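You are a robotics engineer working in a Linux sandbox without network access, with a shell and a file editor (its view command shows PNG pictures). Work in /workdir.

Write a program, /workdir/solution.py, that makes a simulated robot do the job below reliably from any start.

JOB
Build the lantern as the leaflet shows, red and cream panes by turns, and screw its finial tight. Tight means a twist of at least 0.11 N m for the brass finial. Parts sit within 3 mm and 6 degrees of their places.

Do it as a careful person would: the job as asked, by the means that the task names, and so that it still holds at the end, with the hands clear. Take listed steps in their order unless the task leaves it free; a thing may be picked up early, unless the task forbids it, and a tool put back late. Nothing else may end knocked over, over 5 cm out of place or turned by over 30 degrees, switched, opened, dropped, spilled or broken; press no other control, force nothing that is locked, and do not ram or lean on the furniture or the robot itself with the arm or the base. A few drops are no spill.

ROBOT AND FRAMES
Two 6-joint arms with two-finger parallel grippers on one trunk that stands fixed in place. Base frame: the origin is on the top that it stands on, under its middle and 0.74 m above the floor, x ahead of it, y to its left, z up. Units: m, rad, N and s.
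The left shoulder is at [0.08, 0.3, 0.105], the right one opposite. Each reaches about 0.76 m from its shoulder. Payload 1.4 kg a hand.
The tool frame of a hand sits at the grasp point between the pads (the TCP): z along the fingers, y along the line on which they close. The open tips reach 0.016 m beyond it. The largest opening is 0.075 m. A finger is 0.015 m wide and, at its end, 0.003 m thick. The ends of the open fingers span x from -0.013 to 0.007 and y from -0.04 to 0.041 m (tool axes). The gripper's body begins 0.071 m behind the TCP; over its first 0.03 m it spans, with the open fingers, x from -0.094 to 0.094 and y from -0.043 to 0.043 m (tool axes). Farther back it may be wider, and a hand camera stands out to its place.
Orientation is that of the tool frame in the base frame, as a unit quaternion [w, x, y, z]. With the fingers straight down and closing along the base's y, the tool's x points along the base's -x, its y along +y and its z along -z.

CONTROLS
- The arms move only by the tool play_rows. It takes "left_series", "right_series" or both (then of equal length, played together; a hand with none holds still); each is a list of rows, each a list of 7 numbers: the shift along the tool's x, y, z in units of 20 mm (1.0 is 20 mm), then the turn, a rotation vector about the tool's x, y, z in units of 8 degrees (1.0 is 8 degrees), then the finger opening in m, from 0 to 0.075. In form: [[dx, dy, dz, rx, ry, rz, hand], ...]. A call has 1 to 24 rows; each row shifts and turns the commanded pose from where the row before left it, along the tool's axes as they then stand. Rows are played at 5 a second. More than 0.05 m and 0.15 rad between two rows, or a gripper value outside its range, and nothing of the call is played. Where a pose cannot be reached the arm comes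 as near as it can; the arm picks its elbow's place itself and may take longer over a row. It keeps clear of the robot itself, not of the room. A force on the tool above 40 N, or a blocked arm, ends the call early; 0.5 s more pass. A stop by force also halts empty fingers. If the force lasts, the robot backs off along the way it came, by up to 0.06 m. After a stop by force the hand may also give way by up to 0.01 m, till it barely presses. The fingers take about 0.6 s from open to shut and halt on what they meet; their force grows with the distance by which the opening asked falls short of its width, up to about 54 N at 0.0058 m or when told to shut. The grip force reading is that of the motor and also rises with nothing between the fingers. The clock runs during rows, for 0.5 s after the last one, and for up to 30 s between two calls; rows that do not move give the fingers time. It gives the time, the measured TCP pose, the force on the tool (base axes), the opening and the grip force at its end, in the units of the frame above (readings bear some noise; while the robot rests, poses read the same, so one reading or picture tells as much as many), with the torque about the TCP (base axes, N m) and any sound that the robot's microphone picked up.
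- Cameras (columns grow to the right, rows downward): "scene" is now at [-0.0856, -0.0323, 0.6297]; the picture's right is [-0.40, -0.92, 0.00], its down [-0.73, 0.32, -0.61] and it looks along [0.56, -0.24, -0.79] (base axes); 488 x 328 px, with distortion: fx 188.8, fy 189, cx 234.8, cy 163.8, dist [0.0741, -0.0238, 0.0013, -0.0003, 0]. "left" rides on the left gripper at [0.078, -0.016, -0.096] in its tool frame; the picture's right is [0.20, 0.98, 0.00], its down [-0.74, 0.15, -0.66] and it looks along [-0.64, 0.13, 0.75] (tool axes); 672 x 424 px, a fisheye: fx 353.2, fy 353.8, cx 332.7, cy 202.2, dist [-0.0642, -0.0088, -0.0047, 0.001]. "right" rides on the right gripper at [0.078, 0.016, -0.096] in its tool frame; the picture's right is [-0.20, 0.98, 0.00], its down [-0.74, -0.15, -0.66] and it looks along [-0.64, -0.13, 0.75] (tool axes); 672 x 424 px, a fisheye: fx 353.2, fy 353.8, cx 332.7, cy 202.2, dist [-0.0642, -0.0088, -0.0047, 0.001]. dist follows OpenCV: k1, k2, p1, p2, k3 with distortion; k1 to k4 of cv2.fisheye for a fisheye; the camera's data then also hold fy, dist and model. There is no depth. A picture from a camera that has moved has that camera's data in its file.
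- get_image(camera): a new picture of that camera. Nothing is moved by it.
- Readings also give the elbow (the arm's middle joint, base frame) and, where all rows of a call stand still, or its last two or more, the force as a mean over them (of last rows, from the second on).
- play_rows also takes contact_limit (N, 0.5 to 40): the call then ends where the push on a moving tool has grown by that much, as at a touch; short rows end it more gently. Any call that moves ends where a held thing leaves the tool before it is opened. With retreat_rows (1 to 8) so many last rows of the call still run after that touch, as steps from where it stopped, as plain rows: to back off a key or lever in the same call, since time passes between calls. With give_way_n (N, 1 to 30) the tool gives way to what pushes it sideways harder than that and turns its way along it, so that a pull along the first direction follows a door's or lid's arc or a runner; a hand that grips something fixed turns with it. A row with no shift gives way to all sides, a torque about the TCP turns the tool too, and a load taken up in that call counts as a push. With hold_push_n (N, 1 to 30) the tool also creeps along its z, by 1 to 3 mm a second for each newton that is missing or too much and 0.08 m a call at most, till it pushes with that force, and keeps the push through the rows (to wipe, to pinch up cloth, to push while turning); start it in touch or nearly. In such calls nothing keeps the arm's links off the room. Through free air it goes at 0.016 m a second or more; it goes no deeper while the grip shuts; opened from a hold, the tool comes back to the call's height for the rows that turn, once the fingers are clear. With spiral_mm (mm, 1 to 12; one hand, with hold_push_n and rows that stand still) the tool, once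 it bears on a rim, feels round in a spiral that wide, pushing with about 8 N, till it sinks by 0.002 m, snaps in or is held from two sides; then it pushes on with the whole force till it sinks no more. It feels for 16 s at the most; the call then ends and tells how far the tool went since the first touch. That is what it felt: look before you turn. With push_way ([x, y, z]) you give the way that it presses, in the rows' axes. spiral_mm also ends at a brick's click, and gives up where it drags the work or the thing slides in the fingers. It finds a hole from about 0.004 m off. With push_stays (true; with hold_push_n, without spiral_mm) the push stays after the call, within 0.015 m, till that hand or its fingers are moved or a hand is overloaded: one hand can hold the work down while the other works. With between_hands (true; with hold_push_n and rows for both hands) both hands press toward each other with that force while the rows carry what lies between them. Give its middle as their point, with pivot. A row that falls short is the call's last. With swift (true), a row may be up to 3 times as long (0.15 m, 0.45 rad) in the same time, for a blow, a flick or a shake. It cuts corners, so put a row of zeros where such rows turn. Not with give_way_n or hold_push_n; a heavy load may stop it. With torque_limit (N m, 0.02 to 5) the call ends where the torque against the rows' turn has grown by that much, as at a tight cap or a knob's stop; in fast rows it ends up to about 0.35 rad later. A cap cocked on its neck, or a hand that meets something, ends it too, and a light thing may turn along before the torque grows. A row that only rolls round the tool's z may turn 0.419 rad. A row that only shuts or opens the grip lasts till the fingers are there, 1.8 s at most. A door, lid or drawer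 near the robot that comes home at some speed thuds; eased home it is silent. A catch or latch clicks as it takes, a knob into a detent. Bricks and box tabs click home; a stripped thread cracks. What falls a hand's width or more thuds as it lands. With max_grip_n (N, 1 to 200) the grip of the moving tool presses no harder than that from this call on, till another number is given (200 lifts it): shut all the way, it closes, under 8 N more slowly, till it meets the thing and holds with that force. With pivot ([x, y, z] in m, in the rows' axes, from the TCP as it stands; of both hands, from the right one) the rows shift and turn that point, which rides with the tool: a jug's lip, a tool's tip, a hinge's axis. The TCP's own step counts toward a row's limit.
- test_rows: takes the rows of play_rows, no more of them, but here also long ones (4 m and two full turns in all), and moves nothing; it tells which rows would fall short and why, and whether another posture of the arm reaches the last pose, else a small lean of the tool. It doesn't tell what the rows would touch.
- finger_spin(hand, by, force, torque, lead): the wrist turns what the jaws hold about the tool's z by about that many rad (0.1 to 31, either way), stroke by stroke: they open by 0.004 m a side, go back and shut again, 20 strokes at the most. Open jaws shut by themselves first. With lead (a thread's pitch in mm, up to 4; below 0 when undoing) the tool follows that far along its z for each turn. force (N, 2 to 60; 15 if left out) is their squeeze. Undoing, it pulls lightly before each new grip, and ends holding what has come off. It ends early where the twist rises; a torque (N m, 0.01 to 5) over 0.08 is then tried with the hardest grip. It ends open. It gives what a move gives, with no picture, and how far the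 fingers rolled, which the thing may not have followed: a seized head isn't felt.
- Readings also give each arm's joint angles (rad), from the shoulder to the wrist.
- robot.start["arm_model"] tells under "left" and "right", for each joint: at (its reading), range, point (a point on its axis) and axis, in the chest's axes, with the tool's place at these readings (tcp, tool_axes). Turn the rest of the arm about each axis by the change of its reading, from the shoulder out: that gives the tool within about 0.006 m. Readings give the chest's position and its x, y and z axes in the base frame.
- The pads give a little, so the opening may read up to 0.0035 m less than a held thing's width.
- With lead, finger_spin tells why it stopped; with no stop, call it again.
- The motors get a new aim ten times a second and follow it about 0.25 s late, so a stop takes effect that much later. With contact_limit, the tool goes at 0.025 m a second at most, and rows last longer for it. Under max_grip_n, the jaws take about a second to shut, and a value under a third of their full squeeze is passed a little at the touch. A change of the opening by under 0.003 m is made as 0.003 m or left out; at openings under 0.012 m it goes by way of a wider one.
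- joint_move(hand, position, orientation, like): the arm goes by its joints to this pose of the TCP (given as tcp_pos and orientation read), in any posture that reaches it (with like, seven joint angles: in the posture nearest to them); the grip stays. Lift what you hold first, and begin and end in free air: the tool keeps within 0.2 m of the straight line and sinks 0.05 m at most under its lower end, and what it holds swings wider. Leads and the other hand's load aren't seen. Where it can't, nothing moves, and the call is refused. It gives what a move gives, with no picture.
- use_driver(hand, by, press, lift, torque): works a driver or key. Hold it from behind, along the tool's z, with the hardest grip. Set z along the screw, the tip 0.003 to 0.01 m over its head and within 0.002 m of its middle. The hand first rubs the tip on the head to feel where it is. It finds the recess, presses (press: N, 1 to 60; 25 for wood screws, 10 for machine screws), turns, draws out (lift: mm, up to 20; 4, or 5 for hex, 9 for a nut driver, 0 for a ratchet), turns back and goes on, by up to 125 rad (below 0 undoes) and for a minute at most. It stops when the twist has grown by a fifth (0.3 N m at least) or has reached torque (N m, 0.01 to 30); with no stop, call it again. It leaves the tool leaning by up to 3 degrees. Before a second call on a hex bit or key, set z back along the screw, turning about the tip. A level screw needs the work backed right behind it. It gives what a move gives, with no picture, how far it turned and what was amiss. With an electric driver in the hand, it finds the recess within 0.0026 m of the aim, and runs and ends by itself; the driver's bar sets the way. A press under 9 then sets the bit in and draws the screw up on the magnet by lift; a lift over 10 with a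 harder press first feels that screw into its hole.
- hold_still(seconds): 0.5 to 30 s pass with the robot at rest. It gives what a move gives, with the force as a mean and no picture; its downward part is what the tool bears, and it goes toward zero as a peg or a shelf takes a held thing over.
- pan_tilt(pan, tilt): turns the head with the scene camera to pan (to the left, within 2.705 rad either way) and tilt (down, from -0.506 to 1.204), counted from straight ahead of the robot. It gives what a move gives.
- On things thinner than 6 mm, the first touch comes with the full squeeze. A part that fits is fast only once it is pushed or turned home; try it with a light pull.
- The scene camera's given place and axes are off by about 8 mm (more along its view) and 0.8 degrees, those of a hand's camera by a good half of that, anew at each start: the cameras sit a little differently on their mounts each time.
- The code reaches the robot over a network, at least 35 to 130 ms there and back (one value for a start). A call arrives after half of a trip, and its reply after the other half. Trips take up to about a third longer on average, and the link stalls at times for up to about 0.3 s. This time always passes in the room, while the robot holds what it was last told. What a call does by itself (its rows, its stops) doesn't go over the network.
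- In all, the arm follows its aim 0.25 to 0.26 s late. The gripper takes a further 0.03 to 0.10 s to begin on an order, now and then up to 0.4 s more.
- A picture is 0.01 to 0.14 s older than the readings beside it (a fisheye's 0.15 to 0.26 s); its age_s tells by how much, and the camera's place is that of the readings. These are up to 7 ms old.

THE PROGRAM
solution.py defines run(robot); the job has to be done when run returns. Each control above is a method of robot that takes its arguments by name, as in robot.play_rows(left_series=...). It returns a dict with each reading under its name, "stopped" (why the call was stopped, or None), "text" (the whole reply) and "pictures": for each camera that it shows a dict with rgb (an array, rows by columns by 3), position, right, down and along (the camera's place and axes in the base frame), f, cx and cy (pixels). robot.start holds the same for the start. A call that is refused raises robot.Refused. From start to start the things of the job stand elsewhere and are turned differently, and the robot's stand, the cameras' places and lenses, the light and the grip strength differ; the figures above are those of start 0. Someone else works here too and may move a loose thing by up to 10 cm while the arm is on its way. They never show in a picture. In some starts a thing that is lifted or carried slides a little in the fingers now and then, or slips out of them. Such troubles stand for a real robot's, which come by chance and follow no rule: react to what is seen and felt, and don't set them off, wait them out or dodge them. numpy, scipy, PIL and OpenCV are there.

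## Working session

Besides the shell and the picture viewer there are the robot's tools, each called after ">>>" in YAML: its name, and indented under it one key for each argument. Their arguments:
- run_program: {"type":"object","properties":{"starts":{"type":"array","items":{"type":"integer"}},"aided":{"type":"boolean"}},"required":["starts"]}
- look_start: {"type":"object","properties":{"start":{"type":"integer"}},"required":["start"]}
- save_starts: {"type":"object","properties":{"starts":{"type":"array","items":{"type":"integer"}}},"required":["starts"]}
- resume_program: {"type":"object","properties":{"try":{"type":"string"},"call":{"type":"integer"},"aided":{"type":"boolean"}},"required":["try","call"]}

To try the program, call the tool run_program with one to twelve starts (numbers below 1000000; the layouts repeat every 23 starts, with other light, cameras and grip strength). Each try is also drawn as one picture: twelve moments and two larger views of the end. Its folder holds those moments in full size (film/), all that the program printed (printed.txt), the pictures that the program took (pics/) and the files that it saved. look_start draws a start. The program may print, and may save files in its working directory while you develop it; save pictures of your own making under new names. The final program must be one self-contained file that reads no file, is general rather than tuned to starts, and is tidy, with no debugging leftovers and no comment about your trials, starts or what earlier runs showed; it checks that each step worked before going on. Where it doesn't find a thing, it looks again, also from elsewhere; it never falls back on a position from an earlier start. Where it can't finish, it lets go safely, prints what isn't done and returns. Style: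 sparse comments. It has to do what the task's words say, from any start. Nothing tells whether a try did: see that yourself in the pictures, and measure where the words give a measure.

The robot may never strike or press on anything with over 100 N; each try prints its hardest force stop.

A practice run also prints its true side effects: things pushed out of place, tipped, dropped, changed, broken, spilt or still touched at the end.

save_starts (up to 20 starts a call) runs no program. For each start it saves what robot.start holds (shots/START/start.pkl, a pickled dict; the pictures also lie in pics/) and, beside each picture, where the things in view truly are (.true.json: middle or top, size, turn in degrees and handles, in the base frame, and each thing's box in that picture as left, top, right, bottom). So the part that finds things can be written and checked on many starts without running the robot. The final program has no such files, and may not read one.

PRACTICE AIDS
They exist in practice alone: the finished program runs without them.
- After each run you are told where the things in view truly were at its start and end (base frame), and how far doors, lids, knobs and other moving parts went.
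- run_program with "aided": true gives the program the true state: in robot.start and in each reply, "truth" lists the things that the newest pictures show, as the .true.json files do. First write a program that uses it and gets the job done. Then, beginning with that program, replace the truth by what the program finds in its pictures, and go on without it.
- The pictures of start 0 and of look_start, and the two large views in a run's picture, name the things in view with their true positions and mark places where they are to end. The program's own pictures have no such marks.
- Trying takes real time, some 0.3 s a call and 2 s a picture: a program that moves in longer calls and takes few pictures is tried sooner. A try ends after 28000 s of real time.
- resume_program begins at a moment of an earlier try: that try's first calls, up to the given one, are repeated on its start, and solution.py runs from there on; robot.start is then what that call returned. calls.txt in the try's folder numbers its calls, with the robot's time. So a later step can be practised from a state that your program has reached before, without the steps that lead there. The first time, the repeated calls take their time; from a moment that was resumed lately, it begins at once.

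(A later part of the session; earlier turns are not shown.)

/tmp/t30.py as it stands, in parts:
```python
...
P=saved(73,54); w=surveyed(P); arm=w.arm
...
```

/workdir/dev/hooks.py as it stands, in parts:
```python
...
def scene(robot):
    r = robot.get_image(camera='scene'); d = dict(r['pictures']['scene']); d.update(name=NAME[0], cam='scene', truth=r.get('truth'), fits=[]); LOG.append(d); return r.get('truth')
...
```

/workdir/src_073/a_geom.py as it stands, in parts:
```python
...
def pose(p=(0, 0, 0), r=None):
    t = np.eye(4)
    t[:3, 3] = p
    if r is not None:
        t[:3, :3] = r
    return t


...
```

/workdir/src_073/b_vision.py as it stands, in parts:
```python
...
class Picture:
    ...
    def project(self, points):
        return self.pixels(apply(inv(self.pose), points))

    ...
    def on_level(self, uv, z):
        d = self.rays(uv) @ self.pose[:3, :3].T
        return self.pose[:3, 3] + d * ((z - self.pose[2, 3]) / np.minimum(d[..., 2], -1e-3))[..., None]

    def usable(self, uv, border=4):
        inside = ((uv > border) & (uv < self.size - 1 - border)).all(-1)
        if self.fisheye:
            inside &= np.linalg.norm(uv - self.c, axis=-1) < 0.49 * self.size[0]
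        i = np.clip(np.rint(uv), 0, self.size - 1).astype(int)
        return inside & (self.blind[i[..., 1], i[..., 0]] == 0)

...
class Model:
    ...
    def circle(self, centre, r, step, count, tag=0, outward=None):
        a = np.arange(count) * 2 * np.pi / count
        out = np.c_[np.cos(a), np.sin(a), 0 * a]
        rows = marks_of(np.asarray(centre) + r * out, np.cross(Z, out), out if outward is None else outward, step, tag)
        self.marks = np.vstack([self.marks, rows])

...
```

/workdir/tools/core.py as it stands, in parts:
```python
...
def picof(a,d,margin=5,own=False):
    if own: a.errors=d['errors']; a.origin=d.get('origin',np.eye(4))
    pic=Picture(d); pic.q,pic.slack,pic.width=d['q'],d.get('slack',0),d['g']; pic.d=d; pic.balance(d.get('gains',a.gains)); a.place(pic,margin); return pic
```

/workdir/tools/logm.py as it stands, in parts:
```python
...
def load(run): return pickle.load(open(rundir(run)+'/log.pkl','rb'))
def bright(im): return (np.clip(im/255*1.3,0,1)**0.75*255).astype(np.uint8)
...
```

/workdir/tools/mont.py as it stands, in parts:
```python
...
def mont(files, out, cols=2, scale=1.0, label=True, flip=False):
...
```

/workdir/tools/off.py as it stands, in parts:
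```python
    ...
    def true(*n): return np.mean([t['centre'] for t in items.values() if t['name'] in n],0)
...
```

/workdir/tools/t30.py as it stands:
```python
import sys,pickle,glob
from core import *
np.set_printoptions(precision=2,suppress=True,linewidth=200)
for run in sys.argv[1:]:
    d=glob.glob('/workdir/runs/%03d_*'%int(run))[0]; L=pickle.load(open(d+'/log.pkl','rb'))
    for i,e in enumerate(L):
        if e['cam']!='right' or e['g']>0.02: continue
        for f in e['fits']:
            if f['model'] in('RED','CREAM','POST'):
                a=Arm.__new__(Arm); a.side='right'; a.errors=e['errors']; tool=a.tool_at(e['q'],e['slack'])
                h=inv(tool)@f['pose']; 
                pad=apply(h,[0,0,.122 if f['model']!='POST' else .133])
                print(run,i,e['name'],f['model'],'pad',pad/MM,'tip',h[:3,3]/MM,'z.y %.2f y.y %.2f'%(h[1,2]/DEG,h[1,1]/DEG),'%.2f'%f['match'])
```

```bash
cd /workdir; cat src/g_work.py; sed -n 80,140p dev/trace.py; cat dev/hooks.py; cat tools/core.py | head -60
```

```text
# ---------------------------------------------------------------- the workplace

class Part:
    """A loose part with its pose, or one that sits on a host."""

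    def __init__(self, name, model, t=None, host=None):
        self.name, self.model = name, model
        self.leave(t, host)

    def leave(self, t, host=None):
        self.place, self.host, self.astray = t, host, False

    @property
    def pose(self):
        return placed(self.place, self.host)

    def solids(self):
        return [moved_solid(s, self.pose) for s in self.model.solids]


class Lost(Trouble):
    """A part is not where it was."""

    def __init__(self, part):
        super().__init__(f"the {part.name} is not where it was")
        part.astray = True


def placed(t, host):
    return t if host is None else host.pose @ t


def level(t):
    return flat(t[0, 3], t[1, 3], heading(t[:3, 0]))


def found(t, name):
    if t is None:
        raise Trouble(f"the {name} is not to be seen")
    return t


def reaching(side, radius, around, z, yaw=0, tilt=0, out=0):
    """A tool pose by its radius and bearing from the shoulder; angles in degrees."""
    p = shoulder(side) * [1, 1, 0] + bearing(around * DEG) * radius + z * Z
    return pose(p, rot(bearing((around - 90) * DEG) * out * DEG) @ hand_axes((around + yaw) * DEG, tilt * DEG))


SURVEY = ([(0.15, a, 0.195, 0, 14) for a in (-50, -15, 20, 55)]
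          + [(0.25, a, 0.205, -80, 0, 15) for a in (55, 20, -15)]
          + [(0.25, a, 0.205, 80, 0, 15) for a in (-15, -50, -85)]
          + [(0.36, a, 0.205, 80, 0, 20) for a in (-50, -20, 15)])
ROUGH = np.r_[[6 * MM] * 3, [1.2 * DEG] * 3]
WIDE = (8, 6, 5, 4, 3, 2, 2, 1.5)


class Workplace:
    """Knows where everything is, and moves a hand among it."""

    def __init__(self, robot):
        self.arm, self.other = Arm(robot, "right"), Arm(robot, "left")
        self.base, self.roof = Part("base", BASE), Part("roof", ROOF)
        self.candle, self.finial = Part("candle", CANDLE), Part("finial", FINIAL)
        self.rack, self.post_rack = Part("pane rack", PANE_RACK), Part("post rack", POST_RACK)
        self.parts, self.posts, self.panes, self.fixed = [], [], [], []
        self.held = self.in_hand = self.left_holds = None
        self.offsets = itertools.cycle((0, 12, -12, 6, -6))

    def known(self, *without):
        """The parts that are thought to be where they were last seen."""
        return [p for p in self.parts if p not in without and self.held not in (p, p.host or p)
                and (p is self.base or not p.astray or self.held is not None)]

    def things(self, *without):
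        return self.fixed + [s for p in self.known(*without) for s in p.solids()]

    def solids(self, *without):
        return self.things(*without) + self.other.bulk(self.other.q, self.other.width)

    def built(self):
        return [p for p in self.parts if self.base in (p, p.host)]

    def racked(self):
        return [p for p in self.panes if p.host is self.rack and p is not self.held]

    def lantern(self):
        """A model of the base with what is built on it."""
        m = Model().include(BASE, np.eye(4))
        for part in self.parts:
            if part.host is self.base and part.name in ("post", "roof"):
                m.include(part.model, part.place)
            elif part.host is self.base:
                m.solids += [moved_solid(s, part.place) for s in part.model.solids]
        return m

    def covers(self, pic, *without):
        """The solids that may hide something in a picture."""
        carried = self.held is not None and self.held not in without
        return self.solids(*without) + ([moved_solid(s, pic.tool @ self.in_hand) for s in self.held.model.solids]
                                        if carried else [])

    def room(self, *without, opening=None):
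        load = None if self.held is None else moved_balls(self.held.model.balls, self.in_hand)
        return Room(self.arm, self.solids(*without), load, opening)

    def way_to(self, tool):
        room, (goal, spare) = self.room(), self.arm.motors(tool)
        if spare <= -0.005:
            return None
        margins = [0.028, 0.018] if self.held is None else [0.012] if self.held in self.panes else [0.018]
        paths = (room.route(self.arm.q, goal, margin) for margin in [m + self.arm.doubt for m in margins] + [0.009])
        return next((room.paced(self.arm.q, path) for path in paths if path), None)

    def travel(self, tool):
        path = self.way_to(tool)
        if path is None:
            raise Trouble("no free way for the hand")
        if not self.arm.follow(path, 0.5 if self.held in self.panes else 1.0):
            self.arm.play([])
            self.check_grip()
            raise Trouble("the hand was stopped on its way")
        if self.arm.thud:
            self.check_grip()
            raise Trouble("something has fallen")

    def check_grip(self):
        if self.held is not None and self.arm.width < 0.002:
            part, self.held, self.arm.load = self.held, None, 0.0
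            part.leave(self.arm.tool @ self.in_hand)
            raise Lost(part)

    def open_to(self, opening):
        """Sets the empty fingers, once nothing stands in their way."""
        rooms = [self.room(opening=o) for o in np.linspace(self.arm.opening, opening, 4)]
        for _ in range(5):
            if min(room.clearance(self.arm.q) for room in rooms) < min(0.005, rooms[0].clearance(self.arm.q)) - MM:
                self.arm.slide(eased(self.arm, shifted(self.arm.tool, Z * 0.015)), rest=0)
        self.arm.opening = opening

    @contextlib.contextmanager
    def left_hand(self):
        """Lets the hands change roles for a while."""
        self.arm, self.other, held, self.held = self.other, self.arm, self.held, None
        try:
            yield self.arm
        finally:
            self.arm, self.other, self.held = self.other, self.arm, held

    def withdraw_left(self):
        with self.left_hand() as arm:
            if self.left_holds is not None:
                arm.relax()
                arm.grip(0.009, rest=6)
                arm.grip(0.022 if self.left_holds in self.panes else 0.06, rest=4)
                self.left_holds = None
            if arm.tool[2, 2] > -0.8:
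                arm.slide(backed(arm.tool, 0.05), step=0.005, pace=0.2, rest=0)
                self.travel(reaching("left", 0.24, 10, 0.225, 0, 19))

    def viewpoints(self, point, count, distances, without):
        """Free tool poses that show a point from different sides."""
        room, others, options, chosen = self.room(), self.solids(*without), [], []
        for t in views_of(self.arm, point, distances):
            q, spare = self.arm.motors(t)
            eye = (t @ self.arm.mount())[:3, 3]
            if spare > 0.03 and room.clearance(q) > 0.02 and not hidden(point[None], eye, others, 0.004)[0]:
                options.append((t, q, unit(eye - point)))
        while options and len(chosen) < count:
            best = max(options, key=lambda o: min([length(o[2] - c[2]) for c in chosen] + [9])
                       - 0.1 * apart(o[1], self.arm.q))
            chosen.append(best)
            options = [o for o in options if length(o[2] - best[2]) > 0.15]
        return [t for t, _, _ in sorted(chosen, key=lambda c: c[1][5])]

    def pictures_of(self, point, count, distances=(0.16, 0.2), without=()):
        pics = []
        for t in self.viewpoints(point, count, distances, without):
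            self.travel(t)
            pics.append(self.arm.picture())
        return pics

    def rise(self):
        """Takes both hands up from where they start, and the left one aside."""
        for arm in (self.other, self.arm):
            p = arm.tool[:3, 3]
            around = bearing_from(arm.side, p) / DEG
            arm.slide(reaching(arm.side, radius_from(arm.side, p) - 0.02, around, 0.165, 0, 8), rest=0)
            aside = 40 if arm.side == "left" else around
            arm.follow([arm.motors(reaching(arm.side, 0.24, aside, 0.225, 0, 19))[0]], rest=0)

    def look_round(self):
        """Pictures of the whole table from above, each time from other places."""
        pics, offset = [], next(self.offsets)
        for radius, around, *rest in SURVEY:
            tool = eased(self.arm, reaching("right", radius, around + offset, *rest))
            q = self.arm.motors(tool)[0]
            if not self.fixed:
                self.arm.follow([q])
            elif self.room().clearance(q) > 0.012 and self.way_to(tool):
                self.travel(tool)
            else:
                continue
            pics.append(self.arm.picture(18 if self.arm.doubt else 6))
            if self.held is not None:
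                blind_out(pics[-1], moved_balls(self.held.model.balls, pics[-1].tool @ self.in_hand))
        return pics

    def sightings(self, pics, part, others=()):
        fits = [(p, fit(p, part.model, part.pose, ROUGH, WIDE, others)) for p in pics]
        return [(p, f) for p, f in fits if f.seen > 120 and f.match > 0.55]

    def survey(self):
        """Finds all parts, and learns the arm's errors from how base and roof look from different sides."""
        arm, pics = self.arm, self.look_round()
        gains = TABLE_COLOUR / table_colour(pics)
        arm.gains = arm.gains * gains
        for pic in pics:
            pic.balance(gains)
        fingers = camera_on_hand("right", pics[:6])
        if fingers:
            arm.errors[MOUNT] = gap(CAMERA["right"], fingers[0])

        def adjust(*sightings):
            found(sightings[0] or None, "base")
            places = calibrate(arm, [seen for seen in sightings if seen], fingers)
            for part, t in zip((self.base, self.roof), places):
                part.leave(t)
            for p in pics:
                arm.place(p)

        for pic in pics:
            arm.place(pic, 8)
        base, loose = self.base, [self.roof, self.candle, self.finial]
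        adjust([(p, f) for p in pics for f in [spot_base(p)] if f])
        adjust(self.sightings(pics, base))
        table = TableMap(pics)
        self.list_racks(table, [base])
        for part in loose:
            part.leave(found(self.seek(part, table), part.name))
            self.parts.append(part)
        pics += self.pictures_of(apply(base.pose, 0.025 * Z), 5, (0.19,), [base])
        if fit(pics[-1], BASE, base.pose, ROUGH, WIDE, self.solids(base)).match < 0.35:
            raise Lost(base)
        for _ in range(2):
            adjust(*(self.sightings(pics, p, self.solids(p)) for p in (base, self.roof)))
        self.list_racks(TableMap(pics), [base] + loose)

    def list_racks(self, table, loose):
        """Notes both racks with their stock, and the leaflet, the other kit and the trunk as things to keep off."""
        posts = level(found(find_post_rack(table), "post rack"))
        panes = level(found(find_pane_rack(table), "pane rack"))
        self.post_rack.leave(posts)
        self.rack.leave(panes)
        self.posts = [Part("post", POST, posts @ t) for t in POST_PLACES]
        self.panes = [Part("pane", RED, t, self.rack) for t in PANE_PLACES]
        self.posts.sort(key=lambda p: p.pose[:2, 3] @ (0.3, 1))
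        self.panes.sort(key=lambda p: p.pose[0, 3])
        self.parts = loose + self.posts + self.panes
        leaflet = pose(X * (self.panes[-1].pose[0, 3] + 0.062), rot(Y * 15 * DEG))
        self.fixed = [moved_solid(POST_RACK.solids[-1], posts), moved_solid(PANE_RACK.solids[-1], panes),
                      box_solid((0, -1, -0.1), (0.3, 1, 0.5), leaflet),
                      box_solid((0.12, posts[1, 3] + 0.1, 0), (1, 1, 0.07)),
                      box_solid((-0.075, -0.045, 0), (0.015, 0.045, 0.7))]
        reds = np.array([redness(table.pics, p.pose, self.solids(p)) for p in self.panes])
        if np.isnan(reds).any() or np.sort(reds)[3] - np.sort(reds)[2] < 0.15:
            raise Trouble("red and cream panes can't be told apart")
        for k in np.argsort(reds)[:3]:
            self.panes[k].model = CREAM

    def seek(self, part, table):
        """Searches the table for a part."""
        near = [p for p in (self.base, self.roof) if p is not part and p is not self.held and p in self.parts]
        if part is self.base:
            taken = [(p.pose[:3, 3], 0.14) for p in near if p.host is None]
            t = find_hexagon(table, self.lantern(), self.solids(*self.built()), taken)
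            return t if t is None else same_turn(t, part.pose)
        others = self.solids(part)
        if part is self.roof:
            return find_hexagon(table, ROOF, others, [(self.base.pose[:3, 3], 0.14)])
        if part is self.candle:
            return find_candle(table, others, [])
        if part is self.finial:
            return find_finial(table, others, [(self.base.pose[:3, 3], 0.09)])
        return None

    def scour(self, part, pics):
        """Finds a part that has fallen or been knocked over, and looks at it from close by."""
        model, others, before = part.model, self.solids(part), part.pose
        alike = [p for p in self.known(part) if model is not CANDLE or p.model is CREAM]
        known = [moved_balls(p.model.balls, p.pose) for p in alike]
        fits, tried = [refine(pics, model, t, others) for t in [before] + strays(pics, model, known, before[:3, 3])], []
        for match, t in sorted(fits, key=lambda f: -f[0]):
            middle = apply(t, model.middle)
            if match > 0.4 and len(tried) < 3 and all(length(middle - p) > 0.01 for p in tried):
                tried.append(middle)
                part.leave(t)
                match, t = refine(pics + self.pictures_of(middle, 4, without=[part]), model, t, others)
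                if match > 0.56:
                    return t if part.name in ("pane", "roof") else t @ flat(0, 0, heading(-t[2]))
        part.leave(before)
        raise Lost(part)

    def locate(self, part, table):
        """Looks for a part where it was, and then all over the table."""
        if part.host is not None or part.name not in ("post", "pane"):
            model, own = (self.lantern(), self.built()) if part is self.base else (part.model, [part])
            least = 0.33 if self.roof in own[1:] else 0.5
            t = best_of([confirm(table.pics, model, [part.pose], ROUGH / 3, self.solids(*own), 20)], 1.0, least)
            if t is not None:
                return part.leave(t if part.host is None else part.place, part.host)
        t = self.seek(part, table)
        part.leave(self.scour(part, table.pics) if t is None and part is not self.base else found(t, part.name))
    w.parts=[Part(n,globals()[m],t) for n,m,t,h in d['parts']]
    for p,(n,m,t,h),a in zip(w.parts,d['parts'],d['astray']): p.host=None if h is None else w.rack if h=='rack' else w.parts[h]; p.astray=a
    w.rack.place,w.post_rack.place=d['racks']
    if d.get('grasp'): n,k=d['grasp']; w.grasp=([GRASPS[n]]+MAKESHIFTS.get(n,[]))[k]
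    one=lambda n:[p for p in w.parts if p.name==n]
    w.base,w.roof,w.candle,w.finial=(one(n)[0] for n in('base','roof','candle','finial')); w.posts,w.panes=one('post'),one('pane')
    w.held=None if d['held'] is None else w.parts[d['held']]; CALLS[0]=int(fn.split('_c')[-1].split('.')[0])
wrap_method(Hand,'see_roof',None,lambda w,b,r,pic:say('  roof',pic.index,six(gap(pose(Z*ROOF_Z),same_turn(w.roof.place,np.eye(4)))),lf()))
wrap_method(Fitter,'see_finial',None,lambda w,b,r:say('  gap',r if isinstance(r,Exception) else mm(r),lf(),ftruth(w),now(w.arm)))
wrap_method(Fitter,'stroke',None,lambda w,b,r,*a:r and say('  stroke',a,r,now(w.arm)))

def _mark(name):
    def before(w,*a,**k):
        NAME[0]=name
        if w.surveyed and w.arm.side=='right': save(w,'state_c%d.pkl'%CALLS[0])
        if name!='install': say('*',name,now(w.arm))
    return before
for _n in('survey','install','draw_base_near','straighten_panes','steady_roof','fetch','screw_finial','regain','stand_down'): wrap_method(Job,_n,_mark(_n) if _n!='fetch' else (lambda w,p,t:p.name=='finial' and _mark('fetch')(w)))
def _why(w,b,r,*a):
    if isinstance(r,Exception): say('!',repr(r),now(w.arm),'<',' '.join('%s:%d'%(f.name,f.lineno) for f in traceback.extract_tb(r.__traceback__)[1:] if f.name!='g'))
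wrap_method(Job,'work',None,_why); wrap_method(Job,'regain',None,_why)
wrap_method(Job,'locate',lambda w,p,*a:p.pose,lambda w,b,r,p,*a:say('  locate',p.name,r or '',six(gap(b,p.pose)),p.host and p.host.name,tcheck(w,p,p.pose)))
def _slants(w,b,r):
    out=[]; T=[t for d in LOG[-5:] for t in d['truth'] or []]; bs=[t for t in T if t['name']=='lantern base']
    if bs:
        B=same_turn(flat(*bs[0]['centre'][:2],bs[0]['yaw']*DEG),w.base.pose)
        for pane in w.panes:
            u=[(x,t['tilt']) for t in T if t['name'].endswith('silk pane') for x in [apply(inv(B@pane.place),t['centre'])] if length(x-Z*.065)<.009]
            out.append(int(np.sign(u[-1][0][0])*u[-1][1]) if u else None)
    say('! slants',len(LOG)-5,r if isinstance(r,Exception) else np.array(r)/DEG,'true',out)
wrap_method(Job,'slants',None,_slants)

wrap_method(Hand,'set_down',lambda w,t:(NAME.__setitem__(0,'set '+w.held.name),say(' SET',mm(t[:3,3]),'lean %.0f yaw %.0f'%(lean(t)/DEG,heading(t[:3,0] if lean(t)<1 else t[:3,2])/DEG),now(w.arm)),w.held)[2],lambda w,b,r,t:say('  set',r or '',tcheck(w,b,b.pose),now(w.arm)))
wrap_fn('refine',lambda f,pics,model,t,o:f[0]>.35 and say('   refine',len(pics),mm(apply(t,model.middle)),'->',mm(apply(f[1],model.middle)),'lean %.1f %.2f'%(lean(f[1])/DEG,f[0])))
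wrap_fn('knocked',lambda r,pics,t,o:r is None or say('! not straight',mm(t[:3,3]),r[:2,2].round(2),pics[0].index))
wrap_method(Job,'scour',lambda w,p,pics:say('  scour',p.name,pics[0].index,pics[-1].index))
wrap_method(Hand,'learn_left_arm',lambda w,*a:(NAME.__setitem__(0,'left'),say(' LEARN',now(w.arm))),lambda w,b,r,*a:say('  learnt',r if isinstance(r,Exception) else '',(w.other.errors[:6]/DEG).round(1),six(gap(np.eye(4),w.other.origin)),now(w.other)))
def _pass(w,t,tool): NAME[0]='pass'; say(' PASS',mm(t[:3,3]),'lean %.0f'%(lean(t)/DEG),'R',(w.arm.motors(t@inv(w.in_hand))[0]/DEG).round(),'L',(w.other.motors(tool)[0]/DEG).round(),now(w.arm)); return w.held
wrap_method(Hand,'pass_to_left',_pass,lambda w,b,r,t,tool:say('  passed',r or '',six(gap(t,b.pose)),tcheck(w,b,b.pose),'left',w.other.width,six(gap(tool,w.other.tool)),now(w.arm)))


# ================================================================ development only
import pickle, time
np.set_printoptions(precision=4, suppress=True, linewidth=190)
LOG = []
REC = []
NAME = ['']
VERB = [True]
def tr(items, name): return [t for t in items if name in t['name']]
def dump():
    pickle.dump(LOG, open('log.pkl', 'wb')); pickle.dump(REC, open('rec.pkl', 'wb'))
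def _picture(self, margin=4):
    r = self.robot.get_image(camera=self.side); d = dict(r['pictures'][self.side])
    d.update(name=NAME[0], cam=self.side, truth=r.get('truth'), q=self.q, slack=self.slack, g=self.width, errors=self.errors.copy(), origin=self.origin, time=self.reply['time_s'], rec=len(REC), fits=[])
    LOG.append(d); self.truth = r.get('truth')
    pic = Picture(d); pic.q, pic.slack, pic.width = self.q, self.slack, self.width; pic.index = len(LOG) - 1; pic.balance(self.gains); d['gains'] = self.gains
    self.place(pic, margin); return pic
Arm.picture = _picture
def scene(robot):
    r = robot.get_image(camera='scene'); d = dict(r['pictures']['scene']); d.update(name=NAME[0], cam='scene', truth=r.get('truth'), fits=[]); LOG.append(d); return r.get('truth')
MARKS = [None]
_outline = outline
def outline(*a, **k):
    MARKS[0] = _outline(*a, **k); return MARKS[0]
_fit = fit
def fit(pics, model, guess, spread, *a, **k):
    f = _fit(pics, model, guess, spread, *a, **k)
    if NAME[0] != 'survey' and hasattr(pics, 'index') and not isinstance(pics, (list, tuple)):
        name = next((n for n, v in globals().items() if v is model), '?')
        LOG[pics.index]['fits'].append(dict(model=name, guess=guess, spread=spread, pose=f.pose, match=f.match, seen=f.seen, marks=MARKS[0][:, :3].astype(np.float32), hits=np.ones(len(MARKS[0]), bool)))
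    return f
_read = Arm.read
def _logread(self, reply):
    _read(self, reply); self.torque = np.array(reply[self.side + '_torque'])
    extra = [l for l in reply['text'].split('\n') if l and not l.startswith(('time_s', 'left_', 'right_', 'chest', 'head pan', 'right joints allow', 'left joints allow', 'stops so far: ')) or 'stopped' in l]
    REC.append(dict(name=NAME[0], side=self.side, t=reply['time_s'], q=self.q, aim=getattr(self, 'aim', None), f=self.force, T=self.torque, g=self.width, gf=reply[self.side + '_grip_force'], tool=self.tool, extra=extra))
    if VERB[0] and len(REC) > 2 and (extra or reply.get('stopped')): say('   [%s %.1f]' % (NAME[0], reply['time_s']), *extra)
Arm.read = _logread
def mm(v): return np.round(np.asarray(v) / MM, 1)
def six(d): return np.round(np.asarray(d) / np.r_[[MM] * 3, [DEG] * 3], 1)
def show(a, tag=''):
    t = a.tool
    print(tag, 't', a.reply['time_s'], 'p', mm(t[:3, 3]), 'aim-q', None if a.aim is None else np.round((a.aim - a.q) / DEG, 1), 'F', a.force, 'T', a.torque, 'g', a.width, a.reply[a.side + '_grip_force'])
def run(robot):
    try: probe(robot)
    finally: dump()
import sys,glob,pickle
sys.path.insert(0,'/workdir/tools')
for _f in sorted(glob.glob('/workdir/src/[a-y]_*.py')): exec(compile(open(_f).read(),_f,'exec'))
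from logm import load,bright,rundir
from mont import mont
np.set_printoptions(precision=4,suppress=True,linewidth=190)
DFit=collections.namedtuple("DFit","pose a b match seen marks hits")
def draw(pic,items,scale=2,crop=True,text='',pad=12):
    im=cv2.resize(bright(pic.rgb[...,::-1]),None,fx=scale,fy=scale,interpolation=cv2.INTER_CUBIC); allu=[]
    cs,_=cv2.findContours(cv2.resize(pic.blind,None,fx=scale,fy=scale,interpolation=cv2.INTER_NEAREST),cv2.RETR_LIST,cv2.CHAIN_APPROX_NONE); cv2.drawContours(im,cs,-1,(255,100,0),1)
    for it in items:
        if isinstance(it,DFit): u=pic.project(apply(it.pose,it.marks[:,:3])); h=it.hits
        else:
            mk=outline(pic,it[0],it[1]); u=pic.project(apply(it[1],mk[:,:3])); h=np.full(len(u),2)
        allu.append(u)
        for q,k in zip(u,h):
            x,y=np.rint((q+0.5)*scale-0.5).astype(int); cv2.circle(im,(int(x),int(y)),1 if scale>1.5 else 0,[(255,0,255),(0,255,0),(255,255,0)][int(k)],-1)
    if crop and len(allu) and len(np.vstack(allu)):
        u=np.vstack(allu); a=np.maximum((u.min(0)-pad)*scale,0).astype(int); b=((u.max(0)+pad)*scale).astype(int); im=im[a[1]:b[1],a[0]:b[0]]
    im=np.ascontiguousarray(im[::-1,::-1] if pic.fisheye else im)
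    cv2.putText(im,text,(3,12),0,0.42,(0,255,255),1); return im
def tr(d,name): return [t for t in d['truth'] if t['name']==name]
class _R: pass
def offline_arm(side='right'):
    r=_R(); r.start={side+'_joint angles':[0,.4,0,1.3,1.3,1.5,0],side+'_contact_force':[0]*3,side+'_torque':[0]*3,side+'_gripper_width':.075}
    return Arm(r,side)
def picof(a,d,margin=5,own=False):
    if own: a.errors=d['errors']; a.origin=d.get('origin',np.eye(4))
    pic=Picture(d); pic.q,pic.slack,pic.width=d['q'],d.get('slack',0),d['g']; pic.d=d; pic.balance(d.get('gains',a.gains)); a.place(pic,margin); return pic
```

```bash
cd /workdir; python3 - <<'EOF'
import json,glob,collections
seen={}
for d in sorted(glob.glob('shots/*/'),key=lambda s:int(s.split('/')[1])):
    S=int(d.split('/')[1]); T={}
    for f in glob.glob(d+'pics/*.true.json'):
        j=json.load(open(f)); j=j if isinstance(j,list) else j.get('things',j)
        for t in j: T.setdefault(t['name'],[]).append(t)
    leaf=[t for n in T if 'leaf' in n or 'instr' in n for t in T[n]]
    px=max([t['centre'][0] for n in T if 'pane' in n and 'silk' in n for t in T[n]] or [0])
    if S%23 in seen: continue
    seen[S%23]=1
    u={tuple(t['centre']):t for t in leaf}
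    print(S,'pane',px,[(t['name'],t['centre'],t['size'],t.get('yaw'),t.get('tilt')) for t in u.values()])
print(sorted(T))
EOF
```

```text
0 pane 0.452 []
2 pane 0.452 []
3 pane 0.452 []
5 pane 0.452 []
7 pane 0.452 []
8 pane 0.452 []
11 pane 0.452 []
14 pane 0.452 []
15 pane 0.402 []
16 pane 0.452 []
17 pane 0.452 []
24 pane 0.452 []
27 pane 0.452 []
55 pane 0.452 []
64 pane 0.452 []
65 pane 0.452 []
66 pane 0.452 []
68 pane 0.452 []
79 pane 0.452 []
['brass finial', 'cream silk pane', 'electric candle', 'lantern base', 'lantern post', 'lantern roof', 'red silk pane']
```

```bash
cd /workdir; grep -h -o "[a-z ]*leaflet[^;]*" -r runs/*/printed.txt 2>/dev/null | sort | uniq -c | head; cat > /tmp/t31.py <<'EOF'
import sys; sys.path.insert(0,'/tmp')
from t30 import *
ims=[]
lf=pose(X*(w.panes[-1].pose[0,3]+0.062),rot(Y*15*DEG))
print(lf[:3,3])
ks=[k for k in P if k>=957][:26]
for k in ks:
    if P[k]['cam']!='right': continue
    pic=picof(arm,P[k],4)
    im=bright(pic.rgb[...,::-1]).copy()
    n=0
    for dx,col in ((0,(0,0,255)),(.02,(0,255,0)),(.04,(255,0,0))):
        pts=np.array([[lf[0,3]+dx,y,0] for y in np.arange(-.5,.1,.01)])
        u=pic.project(pts); ok=pic.usable(u); n+=ok.sum()
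        for p in u[ok]: cv2.circle(im,tuple(map(int,p)),1,col,-1)
    if n>60: ims.append(np.ascontiguousarray(im[::-1,::-1])); print(k,n)
mont(ims[:4],'/tmp/v4.png',2,1)
EOF
python3 /tmp/t31.py
```

```text
0.44878048780487806 [ 0.3078 -0.1897  0.0021]
[0.4065 0.     0.    ]
957 93
959 159
962 151
964 107
967 69
970 147
972 68
974 88
976 163
978 66
992 119
994 162
996 172
1002 92
1004 118
1006 65
1008 99
1010 146
1017 90
1019 171
1021 144
1024 125
1026 101
```

View /tmp/v4.png

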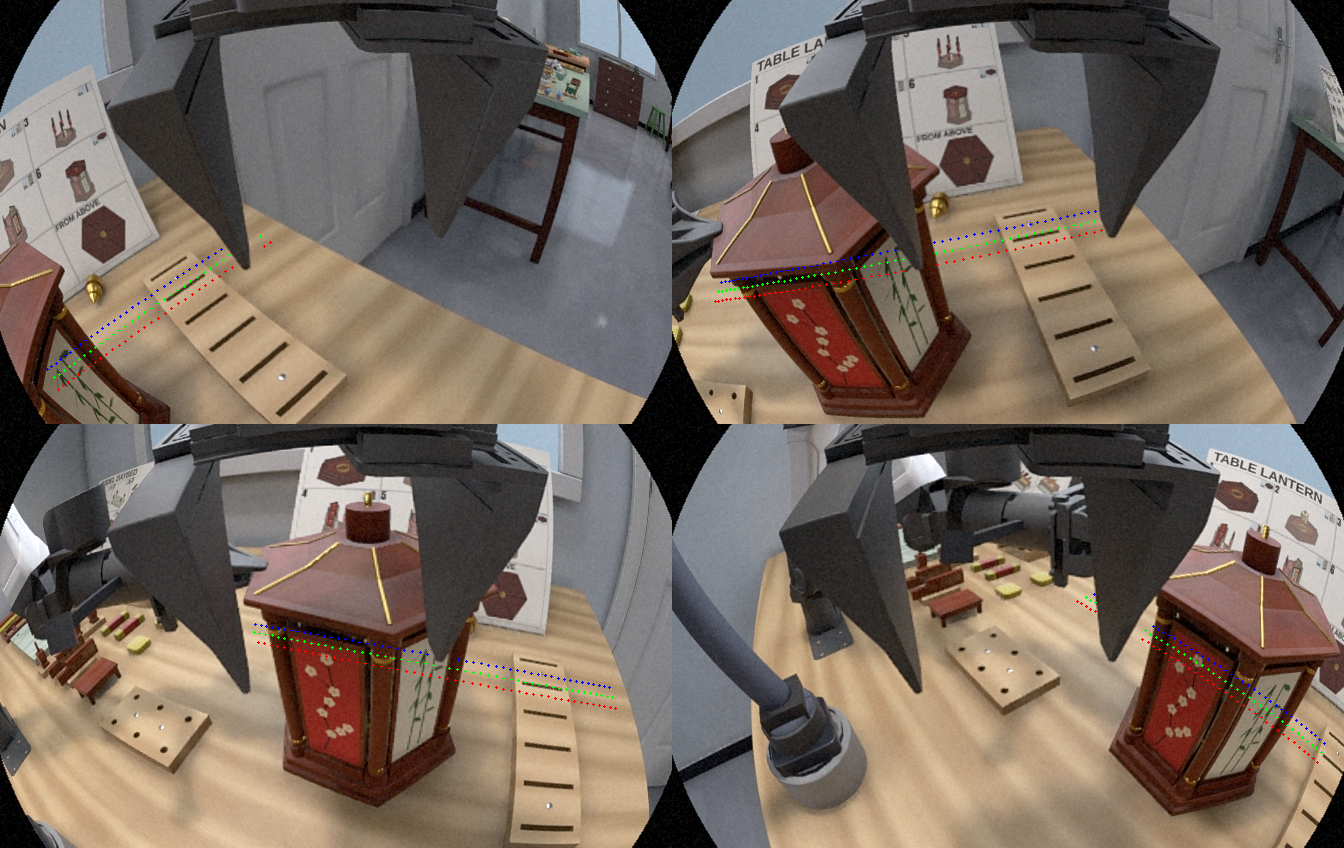

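```bash
cd /workdir; cat > /tmp/t32.py <<'EOF'
import sys; sys.path.insert(0,'/tmp')
from t30 import *
for k,pts in ((957,[(159,237),(100,272),(95,291),(190,253)]),(959,[(350,184),(262,198),(267,207),(345,207)]),(962,[(545,632-424),(480,628-424),(536,655-424)])):
    pic=picof(arm,P[k],4)
    print(k,pic.on_level(np.array([(671-u,423-v) for u,v in pts],float),0.0)[:,:2].tolist())
print(w.rack.pose[:3,3], w.fixed[2])
EOF
python3 /tmp/t32.py; python3 - <<'EOF'
import cv2,glob,numpy as np
ims=[]
for S in (0,2,3,5,7,8,11,14,15,16,17,24):
    f=glob.glob(f'/workdir/shots/{S}/pics/*scene.png')[0]; im=cv2.imread(f)[20:260,60:420].copy(); cv2.putText(im,str(S),(3,14),0,.5,(0,255,255),1); ims.append(im)
cv2.imwrite('/tmp/v5.png',np.vstack([np.hstack(ims[i:i+4]) for i in (0,4,8)]))
EOF
```

```text
0.44878048780487806 [ 0.3078 -0.1897  0.0021]
957 [[0.5454196774242049, -0.40036653331593863], [0.5519785185966551, -0.2929726681101292], [0.5187883165698792, -0.273142429565824], [0.47211068000495093, -0.41655521175349985]]
959 [[0.5406637352373057, -0.3979848412772161], [0.5459086004483836, -0.26803709017425237], [0.5199543755405183, -0.27326687290497853], [0.4853874712427343, -0.37512930271677514]]
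962 [[0.5526893233529623, -0.40612185369797604], [0.5283629410270784, -0.2977363147260212], [0.4866407984027942, -0.3820608968758795]]
[ 0.3352 -0.375   0.    ] [[ 0.9659  0.     -0.2588  0.7923]
 [ 0.      1.      0.      1.    ]
 [ 0.2588  0.      0.9659  0.6319]
 [-0.9659  0.      0.2588 -0.4923]
 [ 0.     -1.      0.      1.    ]
 [-0.2588  0.     -0.9659 -0.0319]]
```

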